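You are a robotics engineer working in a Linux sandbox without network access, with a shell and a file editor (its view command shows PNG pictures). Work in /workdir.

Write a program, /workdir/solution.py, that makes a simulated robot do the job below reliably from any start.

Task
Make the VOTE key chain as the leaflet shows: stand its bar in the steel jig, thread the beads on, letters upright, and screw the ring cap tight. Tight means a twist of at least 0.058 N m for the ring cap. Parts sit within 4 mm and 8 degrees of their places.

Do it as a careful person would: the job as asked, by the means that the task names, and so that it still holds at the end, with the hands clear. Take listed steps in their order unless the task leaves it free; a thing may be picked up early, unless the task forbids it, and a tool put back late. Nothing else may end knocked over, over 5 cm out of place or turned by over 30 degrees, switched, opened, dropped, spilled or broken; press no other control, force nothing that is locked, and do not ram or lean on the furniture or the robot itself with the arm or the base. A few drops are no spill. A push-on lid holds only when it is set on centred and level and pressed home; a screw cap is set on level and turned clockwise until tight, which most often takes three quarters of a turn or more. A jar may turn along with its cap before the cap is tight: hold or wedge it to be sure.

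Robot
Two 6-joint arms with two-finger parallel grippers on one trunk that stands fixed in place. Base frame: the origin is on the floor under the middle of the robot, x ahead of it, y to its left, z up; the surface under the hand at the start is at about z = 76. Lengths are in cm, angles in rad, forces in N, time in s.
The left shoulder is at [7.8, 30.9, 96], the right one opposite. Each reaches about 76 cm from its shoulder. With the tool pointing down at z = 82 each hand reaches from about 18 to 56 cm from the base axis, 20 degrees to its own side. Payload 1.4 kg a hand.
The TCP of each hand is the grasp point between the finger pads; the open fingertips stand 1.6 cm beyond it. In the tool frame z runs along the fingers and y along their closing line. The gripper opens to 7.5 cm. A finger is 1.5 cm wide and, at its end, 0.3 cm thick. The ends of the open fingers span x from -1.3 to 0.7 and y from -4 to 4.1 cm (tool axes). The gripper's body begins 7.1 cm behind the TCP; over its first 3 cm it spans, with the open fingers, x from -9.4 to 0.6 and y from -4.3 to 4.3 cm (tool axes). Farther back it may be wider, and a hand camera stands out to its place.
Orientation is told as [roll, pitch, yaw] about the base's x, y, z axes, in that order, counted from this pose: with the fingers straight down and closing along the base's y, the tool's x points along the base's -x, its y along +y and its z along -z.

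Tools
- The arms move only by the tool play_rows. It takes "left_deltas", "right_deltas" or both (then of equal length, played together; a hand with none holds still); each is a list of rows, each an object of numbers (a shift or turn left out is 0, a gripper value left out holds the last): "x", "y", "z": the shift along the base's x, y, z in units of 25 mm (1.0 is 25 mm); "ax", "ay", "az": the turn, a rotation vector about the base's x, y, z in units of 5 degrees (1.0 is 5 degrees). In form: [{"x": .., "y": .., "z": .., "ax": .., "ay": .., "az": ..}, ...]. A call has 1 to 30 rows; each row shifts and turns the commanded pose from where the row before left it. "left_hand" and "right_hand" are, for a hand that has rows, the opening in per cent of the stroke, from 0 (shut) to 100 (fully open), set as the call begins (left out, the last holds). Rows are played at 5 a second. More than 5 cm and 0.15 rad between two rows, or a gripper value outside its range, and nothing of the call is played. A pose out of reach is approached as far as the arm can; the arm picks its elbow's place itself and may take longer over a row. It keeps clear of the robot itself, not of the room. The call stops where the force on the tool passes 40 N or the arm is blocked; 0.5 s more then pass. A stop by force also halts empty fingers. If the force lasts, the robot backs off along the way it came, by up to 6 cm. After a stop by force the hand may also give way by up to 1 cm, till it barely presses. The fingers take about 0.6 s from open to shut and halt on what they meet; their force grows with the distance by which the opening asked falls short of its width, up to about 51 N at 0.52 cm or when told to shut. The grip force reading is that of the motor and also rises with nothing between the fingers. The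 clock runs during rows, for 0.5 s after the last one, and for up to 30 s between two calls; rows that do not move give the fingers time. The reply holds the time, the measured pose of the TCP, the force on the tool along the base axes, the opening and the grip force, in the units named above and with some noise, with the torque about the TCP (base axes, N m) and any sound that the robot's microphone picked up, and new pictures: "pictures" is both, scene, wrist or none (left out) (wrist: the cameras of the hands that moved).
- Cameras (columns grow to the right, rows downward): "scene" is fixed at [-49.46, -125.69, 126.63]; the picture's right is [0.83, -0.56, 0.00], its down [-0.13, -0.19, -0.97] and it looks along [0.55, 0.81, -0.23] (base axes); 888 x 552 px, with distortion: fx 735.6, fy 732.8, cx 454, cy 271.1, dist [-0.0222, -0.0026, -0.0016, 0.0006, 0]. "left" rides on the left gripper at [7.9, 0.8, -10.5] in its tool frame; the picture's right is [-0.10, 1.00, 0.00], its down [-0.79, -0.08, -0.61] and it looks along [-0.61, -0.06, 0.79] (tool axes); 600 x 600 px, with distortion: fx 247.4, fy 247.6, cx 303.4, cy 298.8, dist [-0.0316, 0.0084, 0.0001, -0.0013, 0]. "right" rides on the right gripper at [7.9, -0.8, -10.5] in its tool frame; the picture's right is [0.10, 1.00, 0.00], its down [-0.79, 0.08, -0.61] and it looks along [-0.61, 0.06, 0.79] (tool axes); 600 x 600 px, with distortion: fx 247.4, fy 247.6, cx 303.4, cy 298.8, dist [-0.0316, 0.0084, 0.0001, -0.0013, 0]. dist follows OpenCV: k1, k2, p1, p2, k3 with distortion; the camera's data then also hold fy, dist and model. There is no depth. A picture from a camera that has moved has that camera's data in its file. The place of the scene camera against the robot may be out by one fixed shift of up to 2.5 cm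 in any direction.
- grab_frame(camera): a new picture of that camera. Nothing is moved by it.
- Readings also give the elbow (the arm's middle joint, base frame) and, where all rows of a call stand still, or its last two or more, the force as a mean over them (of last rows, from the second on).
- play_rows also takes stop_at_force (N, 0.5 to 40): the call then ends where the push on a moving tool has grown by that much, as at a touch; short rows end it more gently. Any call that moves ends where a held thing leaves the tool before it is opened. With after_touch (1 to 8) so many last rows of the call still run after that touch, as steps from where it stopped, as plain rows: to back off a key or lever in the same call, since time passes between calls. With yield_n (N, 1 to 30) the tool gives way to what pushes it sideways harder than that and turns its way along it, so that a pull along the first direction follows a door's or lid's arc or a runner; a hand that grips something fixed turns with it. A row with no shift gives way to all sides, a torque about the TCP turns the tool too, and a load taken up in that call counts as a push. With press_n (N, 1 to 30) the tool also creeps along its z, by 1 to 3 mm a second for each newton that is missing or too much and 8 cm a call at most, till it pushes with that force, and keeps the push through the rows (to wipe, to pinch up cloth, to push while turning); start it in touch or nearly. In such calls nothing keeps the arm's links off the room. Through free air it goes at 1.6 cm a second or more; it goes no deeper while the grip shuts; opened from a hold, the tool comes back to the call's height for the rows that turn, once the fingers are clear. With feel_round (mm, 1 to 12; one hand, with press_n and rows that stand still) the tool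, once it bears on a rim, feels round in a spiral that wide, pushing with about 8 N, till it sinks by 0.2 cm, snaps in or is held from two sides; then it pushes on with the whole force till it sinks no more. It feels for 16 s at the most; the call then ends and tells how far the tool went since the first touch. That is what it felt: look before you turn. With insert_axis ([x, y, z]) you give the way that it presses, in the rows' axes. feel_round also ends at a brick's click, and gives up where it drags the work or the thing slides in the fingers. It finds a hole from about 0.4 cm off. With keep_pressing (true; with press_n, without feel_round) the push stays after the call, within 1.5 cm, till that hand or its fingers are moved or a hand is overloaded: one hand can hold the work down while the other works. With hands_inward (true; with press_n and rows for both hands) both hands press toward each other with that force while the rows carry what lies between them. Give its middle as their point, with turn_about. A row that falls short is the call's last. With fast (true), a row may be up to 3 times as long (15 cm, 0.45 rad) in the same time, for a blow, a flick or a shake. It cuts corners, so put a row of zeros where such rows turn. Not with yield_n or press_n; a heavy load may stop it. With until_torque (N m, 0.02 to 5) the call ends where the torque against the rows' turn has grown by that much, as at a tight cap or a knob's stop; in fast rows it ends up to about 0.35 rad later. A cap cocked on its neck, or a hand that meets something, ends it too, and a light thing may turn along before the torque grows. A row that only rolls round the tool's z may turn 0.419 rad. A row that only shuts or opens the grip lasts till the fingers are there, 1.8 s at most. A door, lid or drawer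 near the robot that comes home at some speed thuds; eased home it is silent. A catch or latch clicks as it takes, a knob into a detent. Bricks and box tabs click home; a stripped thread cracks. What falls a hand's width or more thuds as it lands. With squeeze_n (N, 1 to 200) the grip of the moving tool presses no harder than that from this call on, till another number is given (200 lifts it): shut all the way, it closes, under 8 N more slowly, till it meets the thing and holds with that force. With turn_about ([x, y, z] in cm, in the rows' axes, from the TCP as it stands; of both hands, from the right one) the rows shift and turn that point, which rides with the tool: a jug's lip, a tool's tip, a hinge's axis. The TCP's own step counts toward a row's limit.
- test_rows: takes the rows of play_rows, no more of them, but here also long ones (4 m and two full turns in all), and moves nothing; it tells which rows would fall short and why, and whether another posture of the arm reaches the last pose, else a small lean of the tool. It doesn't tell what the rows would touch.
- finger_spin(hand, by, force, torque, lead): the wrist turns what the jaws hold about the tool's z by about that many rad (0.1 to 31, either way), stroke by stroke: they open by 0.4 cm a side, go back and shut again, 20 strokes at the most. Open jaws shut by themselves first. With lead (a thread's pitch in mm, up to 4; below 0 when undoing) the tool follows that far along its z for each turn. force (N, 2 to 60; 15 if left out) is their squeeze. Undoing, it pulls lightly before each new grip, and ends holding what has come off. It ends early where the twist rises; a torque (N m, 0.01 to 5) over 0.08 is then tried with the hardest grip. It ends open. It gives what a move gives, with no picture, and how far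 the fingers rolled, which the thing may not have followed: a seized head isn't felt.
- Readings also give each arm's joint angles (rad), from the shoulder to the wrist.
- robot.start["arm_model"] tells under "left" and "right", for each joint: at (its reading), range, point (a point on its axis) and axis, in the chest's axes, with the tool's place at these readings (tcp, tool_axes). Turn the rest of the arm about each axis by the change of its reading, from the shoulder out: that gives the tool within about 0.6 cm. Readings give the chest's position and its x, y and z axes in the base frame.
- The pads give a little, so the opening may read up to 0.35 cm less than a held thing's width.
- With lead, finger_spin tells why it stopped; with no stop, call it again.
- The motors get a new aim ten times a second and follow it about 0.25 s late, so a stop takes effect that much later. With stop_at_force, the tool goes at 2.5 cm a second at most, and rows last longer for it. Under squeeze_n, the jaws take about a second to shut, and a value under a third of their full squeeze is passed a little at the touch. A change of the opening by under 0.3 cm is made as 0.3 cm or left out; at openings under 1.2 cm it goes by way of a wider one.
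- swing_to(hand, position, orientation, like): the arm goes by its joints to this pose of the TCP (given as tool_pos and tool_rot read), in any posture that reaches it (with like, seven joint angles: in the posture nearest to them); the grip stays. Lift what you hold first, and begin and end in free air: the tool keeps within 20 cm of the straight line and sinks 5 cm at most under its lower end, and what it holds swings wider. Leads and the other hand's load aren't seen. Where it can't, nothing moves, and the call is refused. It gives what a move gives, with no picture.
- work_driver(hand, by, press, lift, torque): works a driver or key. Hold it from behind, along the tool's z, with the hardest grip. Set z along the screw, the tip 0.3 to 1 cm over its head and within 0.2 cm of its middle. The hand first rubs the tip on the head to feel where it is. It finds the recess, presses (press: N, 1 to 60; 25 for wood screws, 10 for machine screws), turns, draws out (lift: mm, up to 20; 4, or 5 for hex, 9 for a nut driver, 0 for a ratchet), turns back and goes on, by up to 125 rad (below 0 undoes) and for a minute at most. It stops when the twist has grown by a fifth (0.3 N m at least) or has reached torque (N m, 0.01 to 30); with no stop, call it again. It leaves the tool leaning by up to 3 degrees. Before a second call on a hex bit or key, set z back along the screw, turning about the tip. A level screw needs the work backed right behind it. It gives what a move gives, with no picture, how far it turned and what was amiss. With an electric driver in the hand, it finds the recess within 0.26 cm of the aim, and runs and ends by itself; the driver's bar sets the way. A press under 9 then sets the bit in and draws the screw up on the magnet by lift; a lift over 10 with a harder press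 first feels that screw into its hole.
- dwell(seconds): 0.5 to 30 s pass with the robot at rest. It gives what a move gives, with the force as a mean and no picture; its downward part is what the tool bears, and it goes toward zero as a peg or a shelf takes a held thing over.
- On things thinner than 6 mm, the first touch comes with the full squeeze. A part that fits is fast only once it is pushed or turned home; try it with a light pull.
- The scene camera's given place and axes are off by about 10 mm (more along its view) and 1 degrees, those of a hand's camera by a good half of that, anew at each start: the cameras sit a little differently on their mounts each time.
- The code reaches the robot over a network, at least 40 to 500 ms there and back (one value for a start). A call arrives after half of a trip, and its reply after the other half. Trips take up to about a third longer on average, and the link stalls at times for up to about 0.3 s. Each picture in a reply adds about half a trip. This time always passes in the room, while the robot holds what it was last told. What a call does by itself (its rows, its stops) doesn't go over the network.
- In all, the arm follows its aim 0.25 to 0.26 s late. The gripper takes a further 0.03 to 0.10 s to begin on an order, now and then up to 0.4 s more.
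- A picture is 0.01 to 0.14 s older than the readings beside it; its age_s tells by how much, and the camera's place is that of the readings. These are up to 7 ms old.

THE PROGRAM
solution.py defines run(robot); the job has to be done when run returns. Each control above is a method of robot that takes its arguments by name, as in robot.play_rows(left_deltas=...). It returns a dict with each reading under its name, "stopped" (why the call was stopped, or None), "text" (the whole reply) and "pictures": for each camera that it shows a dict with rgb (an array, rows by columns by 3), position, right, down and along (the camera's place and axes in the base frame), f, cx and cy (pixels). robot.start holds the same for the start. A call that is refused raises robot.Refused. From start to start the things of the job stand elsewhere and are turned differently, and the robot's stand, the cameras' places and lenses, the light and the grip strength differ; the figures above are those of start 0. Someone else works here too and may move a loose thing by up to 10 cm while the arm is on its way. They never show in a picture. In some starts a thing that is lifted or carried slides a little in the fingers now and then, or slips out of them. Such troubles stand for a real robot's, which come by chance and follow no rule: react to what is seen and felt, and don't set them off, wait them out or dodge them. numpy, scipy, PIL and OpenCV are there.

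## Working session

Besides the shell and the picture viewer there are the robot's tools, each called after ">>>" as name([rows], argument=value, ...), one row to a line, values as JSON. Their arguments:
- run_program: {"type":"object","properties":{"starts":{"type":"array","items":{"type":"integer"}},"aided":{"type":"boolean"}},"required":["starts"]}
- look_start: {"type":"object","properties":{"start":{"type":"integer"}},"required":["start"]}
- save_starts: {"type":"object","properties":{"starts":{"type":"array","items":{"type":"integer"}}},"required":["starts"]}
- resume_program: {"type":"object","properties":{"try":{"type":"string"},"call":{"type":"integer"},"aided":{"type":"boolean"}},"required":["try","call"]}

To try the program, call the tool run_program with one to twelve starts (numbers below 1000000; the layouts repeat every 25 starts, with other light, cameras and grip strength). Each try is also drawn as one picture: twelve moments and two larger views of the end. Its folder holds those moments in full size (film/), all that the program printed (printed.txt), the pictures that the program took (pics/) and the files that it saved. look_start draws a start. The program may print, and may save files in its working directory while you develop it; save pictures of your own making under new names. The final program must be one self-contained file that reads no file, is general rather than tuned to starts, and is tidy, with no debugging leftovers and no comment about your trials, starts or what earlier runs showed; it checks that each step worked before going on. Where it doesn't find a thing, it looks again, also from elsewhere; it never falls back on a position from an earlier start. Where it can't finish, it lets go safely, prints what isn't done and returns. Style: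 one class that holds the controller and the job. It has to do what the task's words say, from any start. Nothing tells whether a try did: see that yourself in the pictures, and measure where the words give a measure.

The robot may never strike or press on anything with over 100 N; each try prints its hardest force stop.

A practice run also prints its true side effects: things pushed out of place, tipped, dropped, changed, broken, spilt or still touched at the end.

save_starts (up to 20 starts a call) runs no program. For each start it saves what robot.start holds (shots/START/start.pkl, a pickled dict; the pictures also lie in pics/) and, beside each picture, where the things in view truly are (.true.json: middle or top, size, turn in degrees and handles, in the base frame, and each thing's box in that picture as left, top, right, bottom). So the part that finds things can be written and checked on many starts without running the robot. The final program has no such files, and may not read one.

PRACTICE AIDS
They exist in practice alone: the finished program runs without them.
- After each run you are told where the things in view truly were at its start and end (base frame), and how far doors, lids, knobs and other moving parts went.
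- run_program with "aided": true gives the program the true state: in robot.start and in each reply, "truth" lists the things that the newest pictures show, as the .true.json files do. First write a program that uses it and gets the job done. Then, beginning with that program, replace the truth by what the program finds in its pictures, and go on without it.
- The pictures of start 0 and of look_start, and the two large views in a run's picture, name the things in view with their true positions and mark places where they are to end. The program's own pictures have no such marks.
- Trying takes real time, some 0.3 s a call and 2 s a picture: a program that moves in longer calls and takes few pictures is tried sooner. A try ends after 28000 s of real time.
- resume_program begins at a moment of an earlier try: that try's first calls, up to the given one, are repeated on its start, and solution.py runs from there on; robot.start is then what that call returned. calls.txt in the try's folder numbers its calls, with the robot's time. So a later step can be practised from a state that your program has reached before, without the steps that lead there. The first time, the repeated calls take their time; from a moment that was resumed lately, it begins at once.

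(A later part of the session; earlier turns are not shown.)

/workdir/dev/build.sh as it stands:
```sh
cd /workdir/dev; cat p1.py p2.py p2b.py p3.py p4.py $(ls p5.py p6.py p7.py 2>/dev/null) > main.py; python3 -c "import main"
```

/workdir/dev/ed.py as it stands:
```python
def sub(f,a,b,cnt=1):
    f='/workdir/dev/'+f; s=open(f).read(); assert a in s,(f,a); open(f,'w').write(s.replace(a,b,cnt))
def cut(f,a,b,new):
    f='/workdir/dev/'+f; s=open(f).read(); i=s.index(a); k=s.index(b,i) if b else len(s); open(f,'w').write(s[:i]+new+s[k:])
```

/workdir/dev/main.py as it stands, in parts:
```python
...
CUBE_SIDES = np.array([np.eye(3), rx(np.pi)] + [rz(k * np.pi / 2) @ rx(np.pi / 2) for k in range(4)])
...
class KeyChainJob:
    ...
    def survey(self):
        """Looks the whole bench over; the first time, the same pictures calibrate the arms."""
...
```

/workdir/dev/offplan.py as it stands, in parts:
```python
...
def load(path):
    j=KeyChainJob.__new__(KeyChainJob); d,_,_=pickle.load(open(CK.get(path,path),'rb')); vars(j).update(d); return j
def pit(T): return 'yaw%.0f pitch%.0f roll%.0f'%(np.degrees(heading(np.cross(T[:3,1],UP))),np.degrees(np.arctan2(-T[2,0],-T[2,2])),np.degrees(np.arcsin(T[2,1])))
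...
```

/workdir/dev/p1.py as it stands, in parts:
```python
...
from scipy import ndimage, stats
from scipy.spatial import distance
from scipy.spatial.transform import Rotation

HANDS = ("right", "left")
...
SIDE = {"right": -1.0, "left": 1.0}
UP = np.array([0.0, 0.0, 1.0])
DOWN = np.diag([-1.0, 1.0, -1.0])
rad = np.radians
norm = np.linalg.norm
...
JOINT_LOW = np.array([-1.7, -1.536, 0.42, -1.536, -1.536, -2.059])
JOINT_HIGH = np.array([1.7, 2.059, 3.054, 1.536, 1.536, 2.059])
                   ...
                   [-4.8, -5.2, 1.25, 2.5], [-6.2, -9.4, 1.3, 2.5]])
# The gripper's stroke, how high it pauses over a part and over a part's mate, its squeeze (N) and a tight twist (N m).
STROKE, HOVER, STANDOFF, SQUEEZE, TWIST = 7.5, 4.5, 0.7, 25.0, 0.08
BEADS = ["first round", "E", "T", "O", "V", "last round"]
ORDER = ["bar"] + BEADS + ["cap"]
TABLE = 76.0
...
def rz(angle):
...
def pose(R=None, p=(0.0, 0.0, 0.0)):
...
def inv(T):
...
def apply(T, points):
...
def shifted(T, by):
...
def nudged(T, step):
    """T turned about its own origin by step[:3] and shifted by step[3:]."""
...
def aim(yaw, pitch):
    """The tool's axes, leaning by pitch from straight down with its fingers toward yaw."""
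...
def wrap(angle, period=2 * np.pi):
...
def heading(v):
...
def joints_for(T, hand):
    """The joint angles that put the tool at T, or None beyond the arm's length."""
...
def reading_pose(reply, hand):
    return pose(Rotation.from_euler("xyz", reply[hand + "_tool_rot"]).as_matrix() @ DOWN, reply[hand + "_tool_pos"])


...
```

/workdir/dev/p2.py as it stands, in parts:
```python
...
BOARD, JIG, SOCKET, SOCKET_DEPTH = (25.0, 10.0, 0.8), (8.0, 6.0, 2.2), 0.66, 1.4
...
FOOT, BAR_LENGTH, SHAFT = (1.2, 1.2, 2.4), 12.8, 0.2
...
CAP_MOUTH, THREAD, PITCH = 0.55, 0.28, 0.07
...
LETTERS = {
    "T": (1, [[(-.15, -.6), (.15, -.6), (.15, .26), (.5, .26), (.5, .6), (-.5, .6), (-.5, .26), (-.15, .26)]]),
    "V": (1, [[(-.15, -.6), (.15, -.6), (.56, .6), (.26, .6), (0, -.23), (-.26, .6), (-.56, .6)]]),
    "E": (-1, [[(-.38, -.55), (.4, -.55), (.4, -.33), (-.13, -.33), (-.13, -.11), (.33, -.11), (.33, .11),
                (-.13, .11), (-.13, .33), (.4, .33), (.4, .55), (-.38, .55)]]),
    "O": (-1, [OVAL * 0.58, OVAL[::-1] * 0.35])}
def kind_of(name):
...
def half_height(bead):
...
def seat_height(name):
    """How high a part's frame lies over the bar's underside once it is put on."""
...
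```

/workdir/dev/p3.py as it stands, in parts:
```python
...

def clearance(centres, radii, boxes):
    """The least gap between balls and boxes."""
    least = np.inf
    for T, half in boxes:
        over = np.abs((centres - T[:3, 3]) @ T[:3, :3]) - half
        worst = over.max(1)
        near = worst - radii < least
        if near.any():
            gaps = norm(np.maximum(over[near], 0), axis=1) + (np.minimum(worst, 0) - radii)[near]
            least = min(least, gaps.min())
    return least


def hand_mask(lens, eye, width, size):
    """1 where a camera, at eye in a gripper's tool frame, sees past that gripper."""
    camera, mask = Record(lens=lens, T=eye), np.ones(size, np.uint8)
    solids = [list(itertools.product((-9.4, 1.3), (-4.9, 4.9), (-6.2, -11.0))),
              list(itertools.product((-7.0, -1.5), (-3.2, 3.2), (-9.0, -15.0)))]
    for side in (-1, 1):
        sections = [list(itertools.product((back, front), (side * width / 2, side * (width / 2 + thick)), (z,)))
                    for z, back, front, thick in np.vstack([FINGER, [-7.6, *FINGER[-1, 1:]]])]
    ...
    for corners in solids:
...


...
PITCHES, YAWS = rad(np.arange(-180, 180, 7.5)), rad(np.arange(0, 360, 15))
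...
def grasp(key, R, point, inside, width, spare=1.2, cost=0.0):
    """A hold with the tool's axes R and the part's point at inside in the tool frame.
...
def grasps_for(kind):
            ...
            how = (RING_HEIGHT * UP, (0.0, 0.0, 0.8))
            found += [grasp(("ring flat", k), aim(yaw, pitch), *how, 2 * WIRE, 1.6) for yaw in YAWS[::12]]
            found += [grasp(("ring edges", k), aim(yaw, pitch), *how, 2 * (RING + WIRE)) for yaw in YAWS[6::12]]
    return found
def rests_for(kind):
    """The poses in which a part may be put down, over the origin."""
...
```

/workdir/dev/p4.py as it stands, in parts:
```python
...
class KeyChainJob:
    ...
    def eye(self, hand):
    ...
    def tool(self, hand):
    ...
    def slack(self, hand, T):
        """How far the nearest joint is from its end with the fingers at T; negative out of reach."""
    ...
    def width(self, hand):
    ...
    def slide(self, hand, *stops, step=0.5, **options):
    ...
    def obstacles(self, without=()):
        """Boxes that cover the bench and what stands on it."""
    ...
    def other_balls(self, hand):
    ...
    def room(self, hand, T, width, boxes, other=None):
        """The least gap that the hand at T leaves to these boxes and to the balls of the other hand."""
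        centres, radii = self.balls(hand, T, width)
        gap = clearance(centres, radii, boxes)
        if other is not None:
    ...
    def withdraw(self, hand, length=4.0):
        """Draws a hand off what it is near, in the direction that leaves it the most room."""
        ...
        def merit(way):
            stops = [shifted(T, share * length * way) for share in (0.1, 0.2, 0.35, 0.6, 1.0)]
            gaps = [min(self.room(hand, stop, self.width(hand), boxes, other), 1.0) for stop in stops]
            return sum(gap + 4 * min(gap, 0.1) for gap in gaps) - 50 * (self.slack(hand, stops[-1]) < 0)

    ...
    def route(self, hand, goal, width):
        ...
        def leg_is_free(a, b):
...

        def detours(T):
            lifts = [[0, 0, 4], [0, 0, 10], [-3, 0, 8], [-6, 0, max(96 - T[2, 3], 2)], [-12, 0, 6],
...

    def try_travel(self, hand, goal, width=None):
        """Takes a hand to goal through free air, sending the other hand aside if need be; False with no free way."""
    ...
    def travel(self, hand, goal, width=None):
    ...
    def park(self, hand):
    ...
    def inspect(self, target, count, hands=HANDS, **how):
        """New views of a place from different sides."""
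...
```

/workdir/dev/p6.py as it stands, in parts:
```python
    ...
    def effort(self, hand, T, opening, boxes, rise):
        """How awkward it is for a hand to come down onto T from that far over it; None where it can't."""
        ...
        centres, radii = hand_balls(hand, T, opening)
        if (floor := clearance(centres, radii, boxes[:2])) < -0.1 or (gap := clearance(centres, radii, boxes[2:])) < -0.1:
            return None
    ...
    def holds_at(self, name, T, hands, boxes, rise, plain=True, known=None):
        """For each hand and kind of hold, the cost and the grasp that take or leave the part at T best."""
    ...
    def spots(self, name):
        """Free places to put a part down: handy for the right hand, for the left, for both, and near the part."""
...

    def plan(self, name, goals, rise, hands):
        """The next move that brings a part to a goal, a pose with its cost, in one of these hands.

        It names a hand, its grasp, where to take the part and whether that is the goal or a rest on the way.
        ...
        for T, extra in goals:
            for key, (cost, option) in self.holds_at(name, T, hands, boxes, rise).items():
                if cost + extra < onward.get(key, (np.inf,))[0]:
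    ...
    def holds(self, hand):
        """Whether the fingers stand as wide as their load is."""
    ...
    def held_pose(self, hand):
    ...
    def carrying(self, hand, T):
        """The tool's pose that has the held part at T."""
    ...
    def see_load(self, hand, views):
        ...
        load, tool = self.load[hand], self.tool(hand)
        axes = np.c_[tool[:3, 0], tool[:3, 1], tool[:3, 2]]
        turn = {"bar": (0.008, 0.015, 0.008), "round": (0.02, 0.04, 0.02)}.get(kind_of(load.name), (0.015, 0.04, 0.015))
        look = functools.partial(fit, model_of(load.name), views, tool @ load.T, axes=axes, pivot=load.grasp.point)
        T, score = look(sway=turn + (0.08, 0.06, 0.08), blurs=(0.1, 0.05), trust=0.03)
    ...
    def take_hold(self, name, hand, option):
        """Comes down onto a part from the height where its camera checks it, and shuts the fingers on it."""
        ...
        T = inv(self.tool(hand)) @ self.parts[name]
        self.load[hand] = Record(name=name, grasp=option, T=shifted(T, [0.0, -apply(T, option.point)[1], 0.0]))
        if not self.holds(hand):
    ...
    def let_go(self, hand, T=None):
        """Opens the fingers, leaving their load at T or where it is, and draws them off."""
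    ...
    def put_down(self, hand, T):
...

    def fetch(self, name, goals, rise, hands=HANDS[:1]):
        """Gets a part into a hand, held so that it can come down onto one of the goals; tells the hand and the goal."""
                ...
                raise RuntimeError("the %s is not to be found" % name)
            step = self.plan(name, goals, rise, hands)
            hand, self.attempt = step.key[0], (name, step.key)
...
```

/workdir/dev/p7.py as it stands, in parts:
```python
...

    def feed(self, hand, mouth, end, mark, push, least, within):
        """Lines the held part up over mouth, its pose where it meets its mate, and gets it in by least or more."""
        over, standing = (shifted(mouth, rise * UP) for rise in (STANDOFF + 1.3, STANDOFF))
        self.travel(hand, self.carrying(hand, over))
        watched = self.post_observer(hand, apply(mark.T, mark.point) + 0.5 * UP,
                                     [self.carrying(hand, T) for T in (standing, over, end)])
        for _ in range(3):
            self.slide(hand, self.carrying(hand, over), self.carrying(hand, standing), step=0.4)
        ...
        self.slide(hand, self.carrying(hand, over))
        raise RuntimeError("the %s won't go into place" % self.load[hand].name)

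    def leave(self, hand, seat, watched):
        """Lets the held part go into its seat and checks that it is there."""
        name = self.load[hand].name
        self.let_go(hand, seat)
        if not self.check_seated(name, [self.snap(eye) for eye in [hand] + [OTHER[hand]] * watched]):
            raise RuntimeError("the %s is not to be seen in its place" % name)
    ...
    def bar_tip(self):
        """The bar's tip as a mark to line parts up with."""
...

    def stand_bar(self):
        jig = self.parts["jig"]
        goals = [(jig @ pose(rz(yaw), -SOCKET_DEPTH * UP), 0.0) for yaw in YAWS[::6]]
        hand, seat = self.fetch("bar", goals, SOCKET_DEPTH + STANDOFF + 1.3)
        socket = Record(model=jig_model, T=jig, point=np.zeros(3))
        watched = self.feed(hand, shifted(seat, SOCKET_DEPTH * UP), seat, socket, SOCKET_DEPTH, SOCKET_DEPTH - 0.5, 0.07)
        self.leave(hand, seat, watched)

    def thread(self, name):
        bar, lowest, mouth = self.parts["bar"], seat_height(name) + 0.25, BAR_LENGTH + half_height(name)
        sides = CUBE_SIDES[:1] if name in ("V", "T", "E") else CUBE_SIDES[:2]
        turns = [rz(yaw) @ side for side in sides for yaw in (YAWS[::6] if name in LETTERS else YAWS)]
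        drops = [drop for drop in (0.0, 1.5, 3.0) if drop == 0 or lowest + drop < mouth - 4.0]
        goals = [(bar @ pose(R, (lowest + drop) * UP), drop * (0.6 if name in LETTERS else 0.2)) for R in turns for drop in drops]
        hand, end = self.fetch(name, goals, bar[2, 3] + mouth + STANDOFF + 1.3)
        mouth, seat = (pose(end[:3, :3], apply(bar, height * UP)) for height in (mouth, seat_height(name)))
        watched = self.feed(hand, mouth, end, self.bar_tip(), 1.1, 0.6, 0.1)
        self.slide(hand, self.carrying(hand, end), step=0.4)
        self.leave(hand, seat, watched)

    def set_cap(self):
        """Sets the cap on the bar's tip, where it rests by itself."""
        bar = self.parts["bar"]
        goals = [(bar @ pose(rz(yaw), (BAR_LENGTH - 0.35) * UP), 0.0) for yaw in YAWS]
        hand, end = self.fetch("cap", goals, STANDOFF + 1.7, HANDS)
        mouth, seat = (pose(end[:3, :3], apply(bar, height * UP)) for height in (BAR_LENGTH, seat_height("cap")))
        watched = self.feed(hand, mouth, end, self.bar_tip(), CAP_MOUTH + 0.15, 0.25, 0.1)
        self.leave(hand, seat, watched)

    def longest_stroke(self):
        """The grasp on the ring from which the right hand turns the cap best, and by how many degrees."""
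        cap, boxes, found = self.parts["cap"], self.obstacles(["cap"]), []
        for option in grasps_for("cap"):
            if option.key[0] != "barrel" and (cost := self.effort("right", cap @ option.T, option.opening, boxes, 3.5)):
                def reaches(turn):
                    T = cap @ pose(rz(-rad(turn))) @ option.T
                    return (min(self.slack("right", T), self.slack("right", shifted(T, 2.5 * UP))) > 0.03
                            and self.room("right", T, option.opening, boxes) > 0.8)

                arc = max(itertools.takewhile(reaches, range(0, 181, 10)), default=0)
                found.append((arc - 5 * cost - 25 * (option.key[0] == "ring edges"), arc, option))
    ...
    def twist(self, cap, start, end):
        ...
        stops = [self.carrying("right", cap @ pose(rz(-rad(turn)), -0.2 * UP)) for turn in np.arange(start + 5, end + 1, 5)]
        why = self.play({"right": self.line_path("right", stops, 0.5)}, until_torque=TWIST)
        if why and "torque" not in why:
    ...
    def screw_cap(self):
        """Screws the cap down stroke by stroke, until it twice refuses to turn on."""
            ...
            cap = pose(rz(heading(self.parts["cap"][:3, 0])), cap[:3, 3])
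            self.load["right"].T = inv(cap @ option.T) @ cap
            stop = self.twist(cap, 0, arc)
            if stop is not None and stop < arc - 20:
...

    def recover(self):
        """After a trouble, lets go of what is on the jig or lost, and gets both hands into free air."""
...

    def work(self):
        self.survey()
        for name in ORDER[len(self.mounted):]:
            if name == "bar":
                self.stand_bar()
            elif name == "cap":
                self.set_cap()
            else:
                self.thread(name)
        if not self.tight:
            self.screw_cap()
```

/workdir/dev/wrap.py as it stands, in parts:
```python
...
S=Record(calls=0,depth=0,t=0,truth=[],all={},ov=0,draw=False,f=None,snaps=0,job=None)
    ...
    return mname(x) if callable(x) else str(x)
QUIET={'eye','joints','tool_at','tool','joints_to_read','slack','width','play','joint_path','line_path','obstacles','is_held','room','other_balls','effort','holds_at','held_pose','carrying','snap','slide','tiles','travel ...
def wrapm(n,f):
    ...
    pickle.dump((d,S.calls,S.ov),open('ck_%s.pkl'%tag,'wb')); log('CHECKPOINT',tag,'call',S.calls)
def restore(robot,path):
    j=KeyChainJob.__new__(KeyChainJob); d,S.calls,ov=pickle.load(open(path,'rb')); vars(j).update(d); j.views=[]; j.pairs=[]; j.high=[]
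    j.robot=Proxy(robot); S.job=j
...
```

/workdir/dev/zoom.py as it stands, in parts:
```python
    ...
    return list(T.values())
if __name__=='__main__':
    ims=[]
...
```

```bash
cd /workdir/dev; cat > /tmp/e2.py <<'EOF'
from ed import *
sub('p1.py','''# The gripper's stroke, how high it pauses over a part and over a part's mate, its squeeze (N) and a tight twist (N m).
STROKE, HOVER, STANDOFF, SQUEEZE, TWIST = 7.5, 4.5, 0.7, 25.0, 0.08
''','''# The gripper's stroke, its squeeze (N) and the twist (N m) that shows the cap to be tight.
STROKE, SQUEEZE, TWIST = 7.5, 25.0, 0.08
# How high the hand arrives over a part, and how high a part arrives over its mate and is lined up there.
HOVER, APPROACH, STANDOFF = 4.5, 2.0, 0.7
''')
sub('p6.py','''    def plan(self, name, goals, rise, hands):
        """The next move that brings a part to a goal, a pose with its cost, in one of these hands.
''','''    def plan(self, name, goals, top, hands):
        """The next move that brings a part down from the height top to a goal (pose, cost) in one of these hands.
''')
sub('p6.py','self.holds_at(name, T, hands, boxes, rise).items()','self.holds_at(name, T, hands, boxes, top - T[2, 3]).items()')
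sub('p6.py','def fetch(self, name, goals, rise,','def fetch(self, name, goals, top,')
sub('p6.py','self.plan(name, goals, rise, hands)','self.plan(name, goals, top, hands)')
sub('p6.py','''Record(name=name, grasp=option, T=shifted(''','''Record(name=name, grasp=option, seat=None, T=shifted(''')
sub('p6.py','''        axes = np.c_[tool[:3, 0], tool[:3, 1], tool[:3, 2]]
''','')
sub('p6.py','axes=axes, pivot=load.grasp.point','axes=tool[:3, :3], pivot=load.grasp.point')
sub('p6.py','''    def fetch(''','''    def set_aside(self, hand):
        name = self.load[hand].name
        goals = [(shifted(T, spot), 0.0) for spot in self.spots(name) for T in rests_for(kind_of(name))]
        self.put_down(hand, self.plan(name, goals, TABLE + 5.0, (hand,)).to)

    def fetch(''')

sub('p7.py','''    def feed(self, hand, mouth, end, mark, push, least, within):
        """Lines the held part up over mouth, its pose where it meets its mate, and gets it in by least or more."""
        over, standing = (shifted(mouth, rise * UP) for rise in (STANDOFF + 1.3, STANDOFF))
        self.travel(hand, self.carrying(hand, over))
''','''    def feed(self, hand, mouth, end, mark, push, least, within):
        """Lines the held part up over mouth, its pose where it meets its mate, and gets it in by least or more."""
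        name = self.load[hand].name
        over, standing = (shifted(mouth, rise * UP) for rise in (APPROACH, STANDOFF))
        self.travel(hand, self.carrying(hand, over))
        self.load[hand].seat = end if name == "bar" else pose(end[:3, :3], apply(self.parts["bar"], seat_height(name) * UP))
''')
sub('p7.py','''        raise RuntimeError("the %s won't go into place" % self.load[hand].name)

    def leave(self, hand, seat, watched):
        """Lets the held part go into its seat and checks that it is there."""
        name = self.load[hand].name
        self.let_go(hand, seat)
''','''        raise RuntimeError("the %s won't go into place" % name)

    def leave(self, hand, watched):
        """Lets the held part go into its seat and checks that it is there."""
        name = self.load[hand].name
        self.let_go(hand, self.load[hand].seat)
''')
cut('p7.py','    def stand_bar','    def longest_stroke','''    def stand_bar(self):
        jig = self.parts["jig"]
        goals = [(jig @ pose(rz(yaw), -SOCKET_DEPTH * UP), 0.0) for yaw in YAWS[::6]]
        hand, end = self.fetch("bar", goals, jig[2, 3] + APPROACH)
        socket = Record(model=jig_model, T=jig, point=np.zeros(3))
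        watched = self.feed(hand, shifted(end, SOCKET_DEPTH * UP), end, socket, SOCKET_DEPTH, SOCKET_DEPTH - 0.5, 0.07)
        self.leave(hand, watched)

    def thread(self, name):
        """Leads a bead down the bar, letter upright and square with the jig, as far as the hand has room."""
        bar, lowest, mouth = self.parts["bar"], seat_height(name) + 0.25, BAR_LENGTH + half_height(name)
        sides = CUBE_SIDES[:1] if name in ("V", "T", "E") else CUBE_SIDES[:2]
        turns = [rz(yaw) @ side for side in sides for yaw in (YAWS[::6] if name in LETTERS else YAWS)]
        drops = [drop for drop in (0.0, 1.5, 3.0) if drop == 0 or lowest + drop < mouth - 4.0]
        goals = [(bar @ pose(R, (lowest + drop) * UP), drop * (0.6 if name in LETTERS else 0.2)) for R in turns for drop in drops]
        hand, end = self.fetch(name, goals, bar[2, 3] + mouth + APPROACH)
        watched = self.feed(hand, pose(end[:3, :3], apply(bar, mouth * UP)), end, self.bar_tip(), 1.1, 0.6, 0.1)
        self.slide(hand, self.carrying(hand, end), step=0.4)
        self.leave(hand, watched)

    def square_up(self, name):
        """Turns the topmost cube square with the jig, if it has come down askew."""
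        T, boxes = self.parts[name], self.obstacles([name])
        skew = wrap(heading(T[:3, 0]) - heading(self.parts["bar"][:3, 0]), np.pi / 2)
        if abs(skew) < rad(4.5):
            return
        square = pose(rz(-skew) @ T[:3, :3], T[:3, 3])
        for _, option in sorted(self.holds_at(name, T, ("right",), boxes, HOVER).values(), key=lambda hold: hold[0]):
            if self.effort("right", square @ option.T, option.opening, boxes, HOVER) is not None:
                self.travel("right", shifted(T @ option.T, HOVER * UP), option.opening)
                self.take_hold(name, "right", option)
                self.mounted.pop()
                self.load["right"].seat = square
                self.slide("right", self.carrying("right", pose(square[:3, :3], self.parts[name][:3, 3] + 0.1 * UP)))
                return self.leave("right", False)

    def set_cap(self):
        """Sets the cap on the bar's tip, where it rests by itself."""
        bar = self.parts["bar"]
        goals = [(bar @ pose(rz(yaw), (BAR_LENGTH - 0.35) * UP), 0.0) for yaw in YAWS]
        hand, end = self.fetch("cap", goals, bar[2, 3] + BAR_LENGTH + APPROACH, HANDS)
        mouth = pose(end[:3, :3], apply(bar, BAR_LENGTH * UP))
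        self.leave(hand, self.feed(hand, mouth, end, self.bar_tip(), CAP_MOUTH + 0.15, 0.25, 0.1))

''')
sub('p7.py','''            self.load["right"].T = inv(cap @ option.T) @ cap
''','''            self.load["right"].T, self.load["right"].seat = inv(option.T), cap
''')
cut('p7.py','    def recover',None,'''    def work(self):
        self.survey()
        for name in ORDER[len(self.mounted):]:
            if name == "bar":
                self.stand_bar()
            elif name == "cap":
                self.set_cap()
            else:
                self.thread(name)
            if name in LETTERS:
                self.square_up(name)
        self.screw_cap()

    def recover(self):
        """After a trouble, lets go of what is on the jig or lost, and gets both hands into free air."""
        self.setbacks[self.attempt] += 1
        self.attempt, self.mounted = None, self.mounted[:len(ORDER) - 1]
        for hand, load in self.load.items():
            if load is None:
                continue
            if load.seat is not None and (load.name in ORDER[:self.placed] or not self.holds(hand)):
                self.placed = ORDER.index(load.name) + 1
                self.let_go(hand, pose(self.held_pose(hand)[:3, :3], load.seat[:3, 3]))
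            elif not self.holds(hand):
                self.load[hand] = None
                del self.parts[load.name]
            else:
                load.seat = None
        for hand in HANDS * (self.leaflet is not None):
            if self.room(hand, self.tool(hand), self.width(hand), self.obstacles()) < 1.5:
                self.withdraw(hand)

    def stand_clear(self):
        for hand in HANDS * (self.leaflet is not None):
            if self.load[hand] is not None:
                self.set_aside(hand)
            self.park(hand)

    def tried(self, step):
        """Whether a step ran to its end."""
        try:
            step()
        except (RuntimeError, self.robot.Refused) as trouble:
            print("Trouble: %s." % trouble)
            return False
        return True

    def run(self):
        for _ in range(8):
            if self.tried(self.work):
                break
            self.tried(self.recover)
        self.tried(self.stand_clear)
        left = ["put on the " + name for name in ORDER[len(self.mounted):]] + ["tighten the cap"] * (not self.tight)
        print("Not done: %s." % ", ".join(left) if left else "The key chain is made and its cap is tight.")


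def run(robot):
    KeyChainJob(robot).run()
''')
sub('wrap.py',"'backward','lower','inspect'}","'backward','lower','inspect','balls','holds','bar_tip','tried','run','work'}")
sub('wrap.py',"""def restore(robot,path):
    j=KeyChainJob.__new__(KeyChainJob); d,S.calls,ov=pickle.load(open(path,'rb')); vars(j).update(d);""","""def defaults(d):
    return dict(dict(bias={h:np.zeros(3) for h in HANDS},placed=len(d['mounted']),turned=0.0,tight=False,attempt=None,setbacks=collections.Counter()),**d)
def restore(robot,path):
    j=KeyChainJob.__new__(KeyChainJob); d,S.calls,ov=pickle.load(open(path,'rb')); vars(j).update(defaults(d));""")
sub('offplan.py',"vars(j).update(d)","vars(j).update(defaults(d))")
EOF
PYTHONPATH=/workdir/dev python3 /tmp/e2.py && bash build.sh
cat > fake.py <<'EOF'
# kinematic dry run of the whole job (no pictures): fake.py LAYOUT.. [-v] [-m SEED moves the jig]
from offplan import *
import wrap as W, copy
V='-v' in sys.argv
class Fake:
    class Refused(Exception): pass
    def __init__(s,j): s.j=j; s.T={h:reading_pose(j.reply,h) for h in HANDS}; s.w={h:j.width(h) for h in HANDS}; s.calls=s.rows=0; s.minslack=9; s.turn=0; s.gap=9
    def play_rows(s,**k):
        s.calls+=1; stopped=None; j=s.j
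        n=max(len(k.get(h+'_deltas',[])) for h in HANDS); s.rows+=n
        for h in HANDS:
            for r in k.get(h+'_deltas',[]):
                st=np.array([r[a] for a in('ax','ay','az','x','y','z')])*np.repeat([rad(5),2.5],3)
                assert norm(st[:3])<=0.15 and norm(st[3:])<=5,('row',st)
                if 'until_torque' in k:
                    if s.turn>=rad(1400): stopped='torque'; break
                    s.turn-=st[2]
                s.T[h]=nudged(s.T[h],st); q=joints_for(s.T[h],h)
                sl=-1 if q is None else min((q-JOINT_LOW).min(),(JOINT_HIGH-q).min()); s.minslack=min(s.minslack,sl)
            if h+'_hand' in k:
                s.w[h]=k[h+'_hand']*STROKE/100
                if s.w[h]==0: s.w[h]=s.next_width-0.05
        r={'stopped':stopped}
        for h in HANDS:
            r[h+'_tool_pos']=s.T[h][:3,3]; r[h+'_tool_rot']=Rotation.from_matrix(s.T[h][:3,:3]@DOWN).as_euler('xyz'); r[h+'_width']=s.w[h]
        return r
J=KeyChainJob; OUT=[]
J.snap=lambda s,h:Record(T=s.tool(h)@s.eye(h),hand=h)
J.confirm=lambda s,n,v:None
J.sight_load=lambda s,h,m,w:None
def see_load(s,h,v): s.parts[s.load[h].name]=s.held_pose(h)
J.see_load=see_load
def find_again(s,n):
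    if len(s.inspect(s.parts[n][:3,3],3))<3: OUT.append('fewviews')
J.find_again=find_again
def check_seated(s,n,v): s.mounted.append(n); return True
J.check_seated=check_seated
_th=J.take_hold
def th(s,n,h,o):
    s.robot.next_width=o.width
    if o.key[0][:4]!='ring' or n not in s.mounted: OUT.append('%s:%s%s%s'%(n.replace(' round','R'),h[0],'' if not V else ' %s %s'%(o.key[0],pit(s.parts[n]@o.T)),'' if not o.cost else '(c%.1f)'%o.cost))
    else: OUT.append('|' if o.key[0]=='ring flat' else '/')
    return _th(s,n,h,o)
J.take_hold=th
_po=J.post_observer
def po(s,h,t,w):
    r=_po(s,h,t,w); l=s.load[h]
    d=(w[2]@l.T)[2,3]-l.seat[2,3]
    OUT.append('[p%.0f%s%s%s]'%(np.degrees(np.arctan2(-w[2][2,0],-w[2][2,2])),' drop%.1f'%d if d>0.3 else '','' if r else ' NOOBS',' '+pit(w[2]) if V else '')); return r
J.post_observer=po
_wd=J.withdraw
def wd(s,h,length=4.0):
    a=s.tool(h); _wd(s,h,length); b=s.tool(h)
    g=min(s.room(h,shifted(a,(b-a)[:3,3]*f),s.width(h),s.obstacles()) for f in np.linspace(0,1,17))
    if g<-0.02: OUT.append('WD%.2f'%g)
J.withdraw=wd
def dry(j):
    del OUT[:]; j.robot=f=Fake(j); j.command=dict(f.T); j.survey=lambda:None; t=time.time()
    try: j.work(); j.stand_clear(); res='ok'
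    except RuntimeError as e:
        res='FAIL %s'%e
        if V: traceback.print_exc()
    return '%s %s calls%d rows%d slack%.2f %.0fs'%(res,' '.join(OUT).replace('| ','|').replace('/ ','/'),f.calls,f.rows,f.minslack,time.time()-t)
if __name__=='__main__':
    for a in sys.argv[1:]:
        if a[0]=='-': continue
        j=load(int(a))
        if a=='21': j.parts['O']=pose(p=[55.7,3.0,77.65])
        print(a,dry(j),flush=True)
EOF
export OMP_NUM_THREADS=1; (python3 fake.py 0 1 2 3 > ../tmp/f0.txt 2>&1 & python3 fake.py 4 5 6 7 > ../tmp/f1.txt 2>&1; wait); cat ../tmp/f0.txt ../tmp/f1.txt
```

```text
0 FAIL no free way for the right hand bar:r [p30] firstR:r [p15 drop3.2] calls27 rows237 slack0.56 49s
1 FAIL no free way for the right hand bar:r [p30] firstR:r [p37 drop1.8] calls27 rows212 slack0.51 37s
2 FAIL no free way for the right hand bar:r [p30] firstR:r [p38 drop1.8] calls27 rows245 slack0.33 35s
3 FAIL no free way for the right hand bar:r [p37] firstR:r [p45 drop1.8] calls28 rows204 slack0.50 34s
Traceback (most recent call last):
  File "/workdir/dev/fake.py", line 67, in <module>
    j=load(int(a))
  File "/workdir/dev/offplan.py", line 6, in load
    j=KeyChainJob.__new__(KeyChainJob); d,_,_=pickle.load(open(CK.get(path,path),'rb')); vars(j).update(defaults(d)); return j
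                                                                                                        ~~~~~~~~^^^
  File "/workdir/dev/wrap.py", line 102, in defaults
    return dict(dict(bias={h:np.zeros(3) for h in HANDS},placed=len(d['mounted']),turned=0.0,tight=False,attempt=None,setbacks=collections.Counter()),**d)
                                                                    ~^^^^^^^^^^^
KeyError: 'mounted'
```

```bash
cd /workdir/dev; export OMP_NUM_THREADS=1; python3 - <<'EOF'
import pickle,sys
sys.path.insert(0,'.')
from wrap import *
d,_,_=pickle.load(open('/workdir/runs/008_start4/ck_survey.pkl','rb')); print(d.keys(), d['parts'].keys())
EOF
python3 -m cProfile -s cumtime fake.py 1 -v 2>&1 | head -70
```

```text
dict_keys(['reply', 'mount', 'lens', 'size', 'errors', 'level', 'board', 'edge', 'leaflet', 'bare', 'parts', 'last_seen', 'load', 'threaded']) dict_keys(['jig', 'bar', 'first round', 'last round', 'E', 'cap', 'V', 'T', 'O'])
Traceback (most recent call last):
  File "fake.py", line 59, in dry
    try: j.work(); j.stand_clear(); res='ok'
         ~~~~~~^^
  File "/workdir/dev/main.py", line 1742, in work
    self.thread(name)
    ~~~~~~~~~~~^^^^^^
  File "/workdir/dev/wrap.py", line 68, in g
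    try: r=f(self,*a,**k)
           ~^^^^^^^^^^^^^
  File "/workdir/dev/main.py", line 1654, in thread
    hand, end = self.fetch(name, goals, bar[2, 3] + mouth + APPROACH)
                ~~~~~~~~~~^^^^^^^^^^^^^^^^^^^^^^^^^^^^^^^^^^^^^^^^^^^
  File "/workdir/dev/wrap.py", line 68, in g
    try: r=f(self,*a,**k)
           ~^^^^^^^^^^^^^
  File "/workdir/dev/main.py", line 1534, in fetch
    self.pick(name, hand, step.grasp)
    ~~~~~~~~~^^^^^^^^^^^^^^^^^^^^^^^^
  File "/workdir/dev/wrap.py", line 68, in g
    try: r=f(self,*a,**k)
           ~^^^^^^^^^^^^^
  File "/workdir/dev/main.py", line 1500, in pick
    self.travel(hand, shifted(self.parts[name] @ option.T, hover), option.opening)
    ~~~~~~~~~~~^^^^^^^^^^^^^^^^^^^^^^^^^^^^^^^^^^^^^^^^^^^^^^^^^^^^^^^^^^^^^^^^^^^
  File "/workdir/dev/main.py", line 1166, in travel
    raise RuntimeError("no free way for the %s hand" % hand)
RuntimeError: no free way for the right hand
1 FAIL no free way for the right hand bar:r shaft yaw27 pitch30 roll0 [p30 yaw38 pitch30 roll0] firstR:r waist yaw-15 pitch37 roll-0 [p37 drop1.8 yaw8 pitch37 roll-0] calls27 rows212 slack0.51 41s
         16166975 function calls (16139261 primitive calls) in 41.808 seconds

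   Ordered by: cumulative time

   ncalls  tottime  percall  cumtime  percall filename:lineno(function)
    850/1    0.028    0.000   41.809   41.809 {built-in method builtins.exec}
        1    0.000    0.000   41.809   41.809 fake.py:1(<module>)
        1    0.000    0.000   41.067   41.067 fake.py:57(dry)
        1    0.000    0.000   41.064   41.064 main.py:1734(work)
     26/3    0.000    0.000   41.064   13.688 wrap.py:66(g)
        3    0.000    0.000   38.646   12.882 main.py:1526(fetch)
        2    0.000    0.000   38.201   19.101 main.py:1647(thread)
        3    0.008    0.003   36.919   12.306 main.py:1423(plan)
      163    1.116    0.007   36.909    0.226 main.py:1390(holds_at)
    70836    0.186    0.000   35.465    0.001 main.py:1376(effort)
    35295    7.269    0.000   23.887    0.001 main.py:854(clearance)
  1068330   15.775    0.000   15.775    0.000 {method 'reduce' of 'numpy.ufunc' objects}
   347098    0.140    0.000   14.431    0.000 {method 'max' of 'numpy.ndarray' objects}
   347098    0.080    0.000   14.291    0.000 _methods.py:41(_amax)
    90101    0.164    0.000   10.373    0.000 main.py:991(slack)
    90245    0.322    0.000    9.994    0.000 main.py:986(joints_to_read)
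    61348    1.290    0.000    6.001    0.000 main.py:165(joint_error)
    78879    1.301    0.000    5.721    0.000 main.py:154(arm_chain)
    16249    0.264    0.000    3.529    0.000 main.py:832(hand_balls)
     1367    0.310    0.000    3.486    0.003 main.py:1091(room)
   106771    1.617    0.000    3.378    0.000 main.py:136(joints_for)
        1    0.000    0.000    2.862    2.862 main.py:1639(stand_bar)
   433577    0.260    0.000    2.860    0.000 main.py:54(rot)
        9    0.002    0.000    2.803    0.311 main.py:1113(route)
      319    0.000    0.000    2.636    0.008 {built-in method builtins.all}
      111    0.000    0.000    2.635    0.024 main.py:1146(<genexpr>)
       56    0.007    0.000    2.635    0.047 main.py:1120(leg_is_free)
   433577    2.384    0.000    2.384    0.000 {Rodrigues}
        5    0.000    0.000    2.375    0.475 main.py:1164(travel)
        5    0.000    0.000    2.375    0.475 main.py:1150(try_travel)
        2    0.000    0.000    2.186    1.093 main.py:1583(feed)
   269841    0.095    0.000    1.894    0.000 main.py:70(rz)
    95719    1.291    0.000    1.881    0.000 _index_tricks_impl.py:344(__getitem__)
        3    0.000    0.000    1.726    0.575 main.py:1498(pick)
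       80    0.003    0.000    1.509    0.019 __init__.py:1(<module>)
        2    0.000    0.000    1.504    0.752 fake.py:46(po)
```

```bash
cd /workdir/dev; export OMP_NUM_THREADS=1; cat > /tmp/e3.py <<'EOF'
from ed import *
cut('p3.py','def clearance(','def hand_mask','''def clearance(centres, radii, boxes, least=10.0):
    """The least gap between balls and boxes, up to least."""
    columns = np.ascontiguousarray(centres.T)
    low, high = (columns - radii).min(1), (columns + radii).max(1)
    middles, reaches = np.array([T[:3, 3] for T, _ in boxes]).reshape(-1, 3), [half @ half for _, half in boxes]
    bounds = norm(middles - np.clip(middles, low, high), axis=1) - np.sqrt(reaches)
    for k in np.argsort(bounds):
        if bounds[k] > max(least, 0.0):
            break
        T, half = boxes[k]
        over = np.abs(T[:3, :3].T @ (columns - T[:3, 3:])) - half[:, None]
        outside = np.sqrt((np.maximum(over, 0.0) ** 2).sum(0))
        least = min(least, (outside + np.minimum(over.max(0), 0.0) - radii).min())
    return least


''')
sub('p4.py','gap = clearance(centres, radii, boxes)','gap = clearance(centres, radii, boxes, 3.0)')
sub('p6.py','(gap := clearance(centres, radii, boxes[2:])) < -0.1','(gap := clearance(centres, radii, boxes[2:], 2.0)) < -0.1')
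sub('p7.py','drop * (0.6 if name in LETTERS else 0.2)','drop * (1.0 if name in LETTERS else 0.6)')
sub('wrap.py',"""    return dict(dict(bias=""","""    d.setdefault('mounted',[]); d.setdefault('lead',{h:np.zeros(3) for h in HANDS}); d.setdefault('calibrated',True)
    return dict(dict(bias=""")
EOF
PYTHONPATH=/workdir/dev python3 /tmp/e3.py && bash build.sh; cat > /tmp/t.py <<'EOF'
from fake import *
j=load(1)
_r=J.route
def route(s,h,g,w):
    r=_r(s,h,g,w); b=s.obstacles(); o=s.other_balls(h)
    print(h,s.tool(h)[:3,3],pit(s.tool(h)),'->',g[:3,3],pit(g),'w%.1f'%w,'gaps %.2f %.2f / %.2f %.2f'%(s.room(h,s.tool(h),w,b),s.room(h,g,w,b),s.room(h,s.tool(h),w,[],o),s.room(h,g,w,[],o)),None if r is None else len(r)); return r
J.route=route
print(dry(j))
EOF
PYTHONPATH=/workdir/dev python3 /tmp/t.py
```

```text
Traceback (most recent call last):
  File "/tmp/t.py", line 1, in <module>
    from fake import *
  File "/workdir/dev/fake.py", line 2, in <module>
    from offplan import *
  File "/workdir/dev/offplan.py", line 1, in <module>
    from wrap import *
  File "/workdir/dev/wrap.py", line 3, in <module>
    import main as M
  File "/workdir/dev/main.py", line 10, in <module>
    import cv2
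ModuleNotFoundError: No module named 'cv2'
```

```bash
cd /workdir/dev; export OMP_NUM_THREADS=1; echo $PYTHONPATH; PYTHONPATH=$PYTHONPATH:/workdir/dev python3 /tmp/t.py; cat > /workdir/py <<'EOF'
#!/bin/bash
# run python with dev/ on the path
export OMP_NUM_THREADS=1 PYTHONPATH=$PYTHONPATH:/workdir/dev; exec python3 "$@"
EOF
chmod +x /workdir/py
```

```text
right [44.61 -9.62 88.01] yaw75 pitch34 roll0 -> [48.92 -0.06 92.19] yaw27 pitch30 roll0 w7.5 gaps 3.00 3.00 / 3.00 3.00 1
right [48.91 -0.06 87.18] yaw27 pitch30 roll0 -> [44.42 -7.85 87.63] yaw38 pitch30 roll0 w0.4 gaps 1.75 2.00 / 3.00 3.00 1
left [29.98 42.17 96.91] yaw1 pitch20 roll-0 -> [38.96  0.93 86.73] yaw-59 pitch60 roll0 w7.5 gaps 3.00 3.00 / 3.00 3.00 1
left [38.96  0.92 86.74] yaw-59 pitch60 roll0 -> [30. 42. 97.] yaw0 pitch20 roll0 w7.5 gaps 3.00 3.00 / 3.00 3.00 1
right [ 41.26 -10.31  84.3 ] yaw38 pitch30 roll0 -> [45.14 -0.03 82.88] yaw-15 pitch52 roll-0 w3.0 gaps 2.46 3.00 / 3.00 3.00 3
right [45.13 -0.03 81.38] yaw-15 pitch52 roll-0 -> [43.81 -7.81 93.12] yaw8 pitch52 roll-0 w1.8 gaps 2.03 2.05 / 3.00 3.00 2
left [30.01 42.   97.  ] yaw-0 pitch20 roll0 -> [41.85  2.22 95.48] yaw-74 pitch48 roll0 w7.5 gaps 3.00 3.00 / 3.00 1.60 1
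left [41.86  2.21 95.48] yaw-74 pitch48 roll0 -> [30. 42. 97.] yaw0 pitch20 roll0 w7.5 gaps 3.00 3.00 / 1.41 3.00 1
right [43.81 -7.81 84.96] yaw8 pitch52 roll-0 -> [50.53  4.69 83.04] yaw-29 pitch45 roll-0 w2.9 gaps 1.20 3.00 / 3.00 3.00 None
FAIL no free way for the right hand bar:r [p30] firstR:r [p52] calls27 rows217 slack0.51 18s
```

```bash
cd /workdir/dev; cat > /tmp/e4.py <<'EOF'
from ed import *
sub('p1.py','from scipy.spatial import distance\n','from scipy.sparse import csgraph\nfrom scipy.spatial import distance\n')
sub('p4.py','boxes, other), 1.0) for stop in stops]','boxes, other), 2.0) for stop in stops]')
sub('p4.py','return sum(gap + 4 * min(gap, 0.1) for gap in gaps) - 50','return gaps[-1] + sum(gap + 20 * min(gap, 0.1) for gap in gaps) - 50')
cut('p4.py','        def detours(T):','    def try_travel','''        stops = [start, goal] + [pose(aim(-0.3 * SIDE[hand], 0.4), [x, 20.0 * SIDE[hand], 98.0]) for x in (30.0, 40.0)]
        for T in (start, goal):
            high = max(97 - T[2, 3], 2)
            stops += [shifted(T, by) for by in ([0, 0, 4], [0, 0, 10], [-3, 0, 8], [-6, 0, high], [-12, 0, 6], [-14, 0, high],
                                                [-2, 8, 3], [-2, -8, 3], -6 * T[:3, 2], 6 * UP - 8 * T[:3, 2])]
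        stops[2:] = [T for T in stops[2:] if self.slack(hand, T) > 0.02 and self.room(hand, T, width, boxes, other) > 1.0]
        # A leg counts by its length, and for more where a load that slipped would miss the table.
        places = apply(inv(self.edge), [T[:3, 3] for T in stops])
        overhang = np.maximum(3.0 - places[:, 0], 0.0) * (self.load[hand] is not None)
        costs, free = distance.cdist(places, places) + 1.0 + 2 * (overhang + overhang[:, None]), set()
        while (toward := csgraph.dijkstra(costs, indices=1, return_predecessors=True)[1])[0] >= 0:
            way = [0]
            while way[-1] != 1:
                a, b = way[-1], toward[way[-1]]
                if (a, b) not in free and not leg_is_free(stops[a], stops[b]):
                    costs[a, b] = costs[b, a] = np.inf
                    break
                free.add((a, b))
                way.append(b)
            else:
                return [stops[k] for k in way[1:]]
        return None

''')
EOF
../py /tmp/e4.py && bash build.sh; cat > fakeall.sh <<'EOF'
cd /workdir/dev; (../py fake.py $(seq 0 2 24) "$@" > ../tmp/f0.txt 2>&1 & ../py fake.py $(seq 1 2 23) "$@" > ../tmp/f1.txt 2>&1; wait); sort -n ../tmp/f0.txt ../tmp/f1.txt
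EOF
(../py fake.py 0 2 -v > ../tmp/f0.txt 2>&1 & ../py fake.py 1 4 -v > ../tmp/f1.txt 2>&1; wait); cat ../tmp/f0.txt ../tmp/f1.txt
```

```text
Traceback (most recent call last):
  File "/workdir/dev/fake.py", line 59, in dry
    try: j.work(); j.stand_clear(); res='ok'
         ~~~~~~^^
  File "/workdir/dev/main.py", line 1746, in work
    self.set_cap()
    ~~~~~~~~~~~~^^
  File "/workdir/dev/wrap.py", line 68, in g
    try: r=f(self,*a,**k)
           ~^^^^^^^^^^^^^
  File "/workdir/dev/main.py", line 1685, in set_cap
    hand, end = self.fetch("cap", goals, bar[2, 3] + BAR_LENGTH + APPROACH, HANDS)
                ~~~~~~~~~~^^^^^^^^^^^^^^^^^^^^^^^^^^^^^^^^^^^^^^^^^^^^^^^^^^^^^^^^
  File "/workdir/dev/wrap.py", line 68, in g
    try: r=f(self,*a,**k)
           ~^^^^^^^^^^^^^
  File "/workdir/dev/main.py", line 1537, in fetch
    step = self.plan(name, goals, top, hands)
  File "/workdir/dev/wrap.py", line 68, in g
    try: r=f(self,*a,**k)
           ~^^^^^^^^^^^^^
  File "/workdir/dev/main.py", line 1457, in plan
    raise RuntimeError("no way to take the %s" % name)
RuntimeError: no way to take the cap
0 FAIL no way to take the cap bar:r shaft yaw46 pitch22 roll0 [p22 yaw-10 pitch22 roll0] firstR:r waist yaw-20 pitch52 roll-0 [p52 yaw-40 pitch52 roll-0] E:r letters yaw99 pitch38 roll-0 [p37 yaw35 pitch37 roll0] T:r letters yaw96 pitch30 roll0 [p30 yaw35 pitch30 roll0] O:r letters yaw-9 pitch30 roll-0 [p30 yaw35 pitch30 roll-0] V:r letters yaw84 pitch23 roll0 [p22 yaw35 pitch22 roll0] lastR:r waist yaw-5 pitch30 roll-0 [p30 yaw35 pitch30 roll-0] calls96 rows860 slack0.21 37s
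2 ok bar:r shaft yaw15 pitch30 roll0 [p30 yaw28 pitch30 roll0] firstR:r waist yaw92 pitch38 roll-0 [p38 drop1.8 yaw13 pitch38 roll-0] E:r letters yaw48 pitch37 roll0 [p38 yaw13 pitch38 roll-0] T:r letters yaw13 pitch75 roll-0 [p-15 yaw-77 pitch-15 roll0] O:r letters yaw14 pitch45 roll-0 [p45 yaw13 pitch45 roll0] V:r letters yaw20 pitch30 roll0 [p30 yaw13 pitch30 roll0] lastR:r waist yaw-6 pitch30 roll-0 [p30 yaw13 pitch30 roll0] cap:r barrel yaw30 pitch26 roll-2 [p-82 yaw133 pitch-82 roll0] |/|/|/|/|/|/|/|/| calls232 rows1949 slack0.00 32s
1 ok bar:r shaft yaw27 pitch30 roll0 [p30 yaw38 pitch30 roll0] firstR:r waist yaw-15 pitch52 roll-0 [p52 yaw8 pitch52 roll-0] E:r letters yaw-29 pitch45 roll-0 [p45 yaw8 pitch45 roll-0] T:r letters yaw4 pitch53 roll0 [p52 yaw8 pitch52 roll-0] O:r letters yaw13 pitch52 roll-0 [p52 yaw8 pitch52 roll-0] V:r letters yaw7 pitch38 roll0 [p37 yaw8 pitch37 roll-0] lastR:r waist yaw-13 pitch37 roll0 [p37 yaw8 pitch37 roll-0] cap:l barrel yaw55 pitch-1 roll6 [p90 yaw-7 pitch90 roll0] ||//||//||/ calls194 rows1643 slack0.02 30s
4 ok bar:r shaft yaw30 pitch30 roll-0 [p30 yaw30 pitch30 roll-0] firstR:r waist yaw-1 pitch53 roll0 [p52 yaw-0 pitch52 roll-0] E:r letters yaw29 pitch38 roll0 [p37 yaw-0 pitch37 roll-0] T:r letters yaw5 pitch45 roll0 [p45 yaw-0 pitch45 roll-0] O:r letters yaw15 pitch45 roll0 [p45 yaw-0 pitch45 roll-0] V:r letters yaw47 pitch45 roll0(c0.8) [p45 yaw-0 pitch45 roll-0] lastR:r waist yaw88 pitch22 roll-0 [p22 yaw-0 pitch22 roll0] cap:r barrel yaw101 pitch22 roll-6 [p-75 yaw135 pitch-75 roll-0] //////// calls176 rows1602 slack0.05 31s
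```

```bash
cd /workdir/dev; sed -i 's/- 50 \* (self.slack(hand, stops\[-1\]) < 0)/- 50 * (self.slack(hand, stops[-1]) < 0.02)/' p4.py; bash build.sh; timeout 570 bash fakeall.sh
```

```text
0 FAIL no way to take the cap bar:r [p22] firstR:r [p52] E:r [p37] T:r [p30] O:r [p30] V:r [p22] lastR:r [p30] calls96 rows860 slack0.21 37s
1 ok bar:r [p30] firstR:r [p52] E:r [p45] T:r [p52] O:r [p52] V:r [p37] lastR:r [p37] cap:l [p90] ||//||//||/ calls194 rows1643 slack0.02 31s
2 ok bar:r [p30] firstR:r [p38 drop1.8] E:r [p38] T:r [p-15] O:r [p45] V:r [p30] lastR:r [p30] cap:r [p-82] |/|/|/|/|/|/|/|/| calls232 rows1949 slack0.05 33s
3 FAIL no way to take the last round bar:r [p37] firstR:r [p45] E:r(c0.8) [p45] T:r [p75] O:l O:r [p22] V:r [p30] calls98 rows753 slack0.19 27s
4 ok bar:r [p30] firstR:r [p52] E:r [p37] T:r [p45] O:r [p45] V:r(c0.8) [p45] lastR:r [p22] cap:r [p-75] //////// calls176 rows1602 slack0.05 32s
5 ok bar:r [p30] firstR:r [p52] E:l E:r [p37] T:r(c0.5) [p37] O:r [p-23] V:r [p30] lastR:r [p30] cap:r [p90] |||||||| calls192 rows1755 slack0.04 36s
6 FAIL no free way for the right hand bar:r [p23] firstR:r [p53] E:l(c0.8) E:r [p-52] T:r [p23] O:r(c0.8) [p23] V:r [p-23] lastR:r calls105 rows944 slack0.02 36s
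7 ok bar:r [p30] firstR:r [p52] E:r [p37] T:l T:r [p-23] O:r [p45] V:r(c1.5) [p67] lastR:r [p37] cap:r [p30] |||||||| calls191 rows1692 slack0.05 41s
8 ok bar:r [p30] firstR:r [p52] E:r [p37] T:l T:r [p30] O:l O:r [p68] V:r [p30] lastR:r [p-15] cap:l cap:l [p90] ||||||||| calls226 rows2052 slack0.04 43s
9 ok bar:r [p30] firstR:r [p52] E:r [p37] T:r [p30] O:l O:r [p22] V:r [p30] lastR:r [p30] cap:r(c0.5) [p90] ||||||||| calls197 rows1824 slack0.04 40s
10 FAIL no way to take the cap bar:r [p30] firstR:r [p53] E:r [p37] T:r [p-30] O:l O:r [p23] V:l(c1.5) V:r [p22] lastR:r [p30] calls126 rows1075 slack0.14 38s
11 ok bar:r [p30] firstR:r [p45] E:r [p37] T:l(c0.8) T:r [p30] O:r(c0.8) [p37] V:r(c0.8) [p22] lastR:r [p22] cap:l(c0.5) [p90] WD-0.03 //////// calls192 rows1652 slack0.05 41s
12 FAIL no way to take the cap bar:r [p30] firstR:r [p53] E:r [p-30] T:r [p38] O:r [p38] V:r [p23] lastR:r [p15] calls96 rows885 slack0.26 33s
13 FAIL no way to take the cap bar:r [p37] firstR:r [p52] E:r [p37] T:r(c1.5) [p37] O:l O:r [p68] V:r [p45] lastR:r(c0.5) [p52] calls111 rows886 slack0.25 37s
14 ok bar:r [p37] firstR:r [p37 drop1.8] E:r [p45] T:l T:r [p23] O:r [p67] V:r [p37] lastR:r [p37] cap:l [p-75] ///////// calls197 rows1758 slack0.06 34s
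15 ok bar:r [p30] firstR:r [p37 drop1.8] E:r [p37] T:r(c1.5) [p45] O:r [p45] V:r [p30] lastR:r [p30] cap:r [p82] |WD-0.12 |WD-0.12 |WD-0.12 |WD-0.12 |WD-0.12 |WD-0.12 |WD-0.12 | calls178 rows1700 slack0.03 30s
16 FAIL no way to take the cap bar:r [p30] firstR:r [p45] E:r [p37] T:r [p37] O:r [p37] V:r [p45] lastR:r [p45] calls96 rows849 slack0.26 33s
17 ok bar:r [p30] firstR:r [p45] E:r [p37] T:r [p45] O:l O:r [p22] V:r [p30] lastR:r [p23] cap:r [p90] /|/|/|/|/|/|/|/| calls239 rows1995 slack0.09 33s
18 FAIL no free way for the right hand bar:r [p38] firstR:r [p53] E:r [p38] T:r [p45] O:r [p38] V:r [p53] lastR:r calls88 rows698 slack0.07 21s
19 ok bar:r [p30] firstR:r [p45] E:r [p37] T:r(c0.8) [p22] O:r [p37] V:r [p30] lastR:r [p30] cap:l [p83] //////// calls176 rows1613 slack0.14 31s
20 FAIL no free way for the right hand bar:r [p30] firstR:r [p45] E:r [p37] T:r(c1.5) [p22] O:r [p67] V:r [p30] lastR:r [p15] cap:r [p-75] calls113 rows1115 slack0.09 30s
21 ok bar:r [p30] firstR:r [p53] E:r [p37] T:r [p52] O:r [p37] V:l V:r [p67] lastR:r [p22] cap:r [p-75 NOOBS] |WD-0.12 |/WD-0.12 /|WD-0.12 |/WD-0.12 /WD-0.12 /WD-0.12 / calls200 rows1788 slack0.04 34s
22 ok bar:r [p30] firstR:r [p45] E:r [p37] T:r [p37] O:l(c0.8) O:r [p68] V:r [p30] lastR:r [p-60 NOOBS] cap:r(c0.5) [p90] //////// calls187 rows1822 slack0.02 34s
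23 ok bar:r [p38] firstR:r [p53] E:r [p45] T:r [p68] O:l O:r [p30] V:r [p45] lastR:l lastR:r [p30] cap:l(c0.5) [p82] |/|/|/|/|/|/|/|/ calls253 rows1999 slack0.11 37s
24 ok bar:r [p30] firstR:r [p45] E:r [p37] T:r(c0.5) [p37] O:l O:r [p30] V:r(c0.8) [p22] lastR:r [p37] cap:r cap:r [p82] /|/|/|/|/|/|/|/| calls257 rows2106 slack0.04 42s
```

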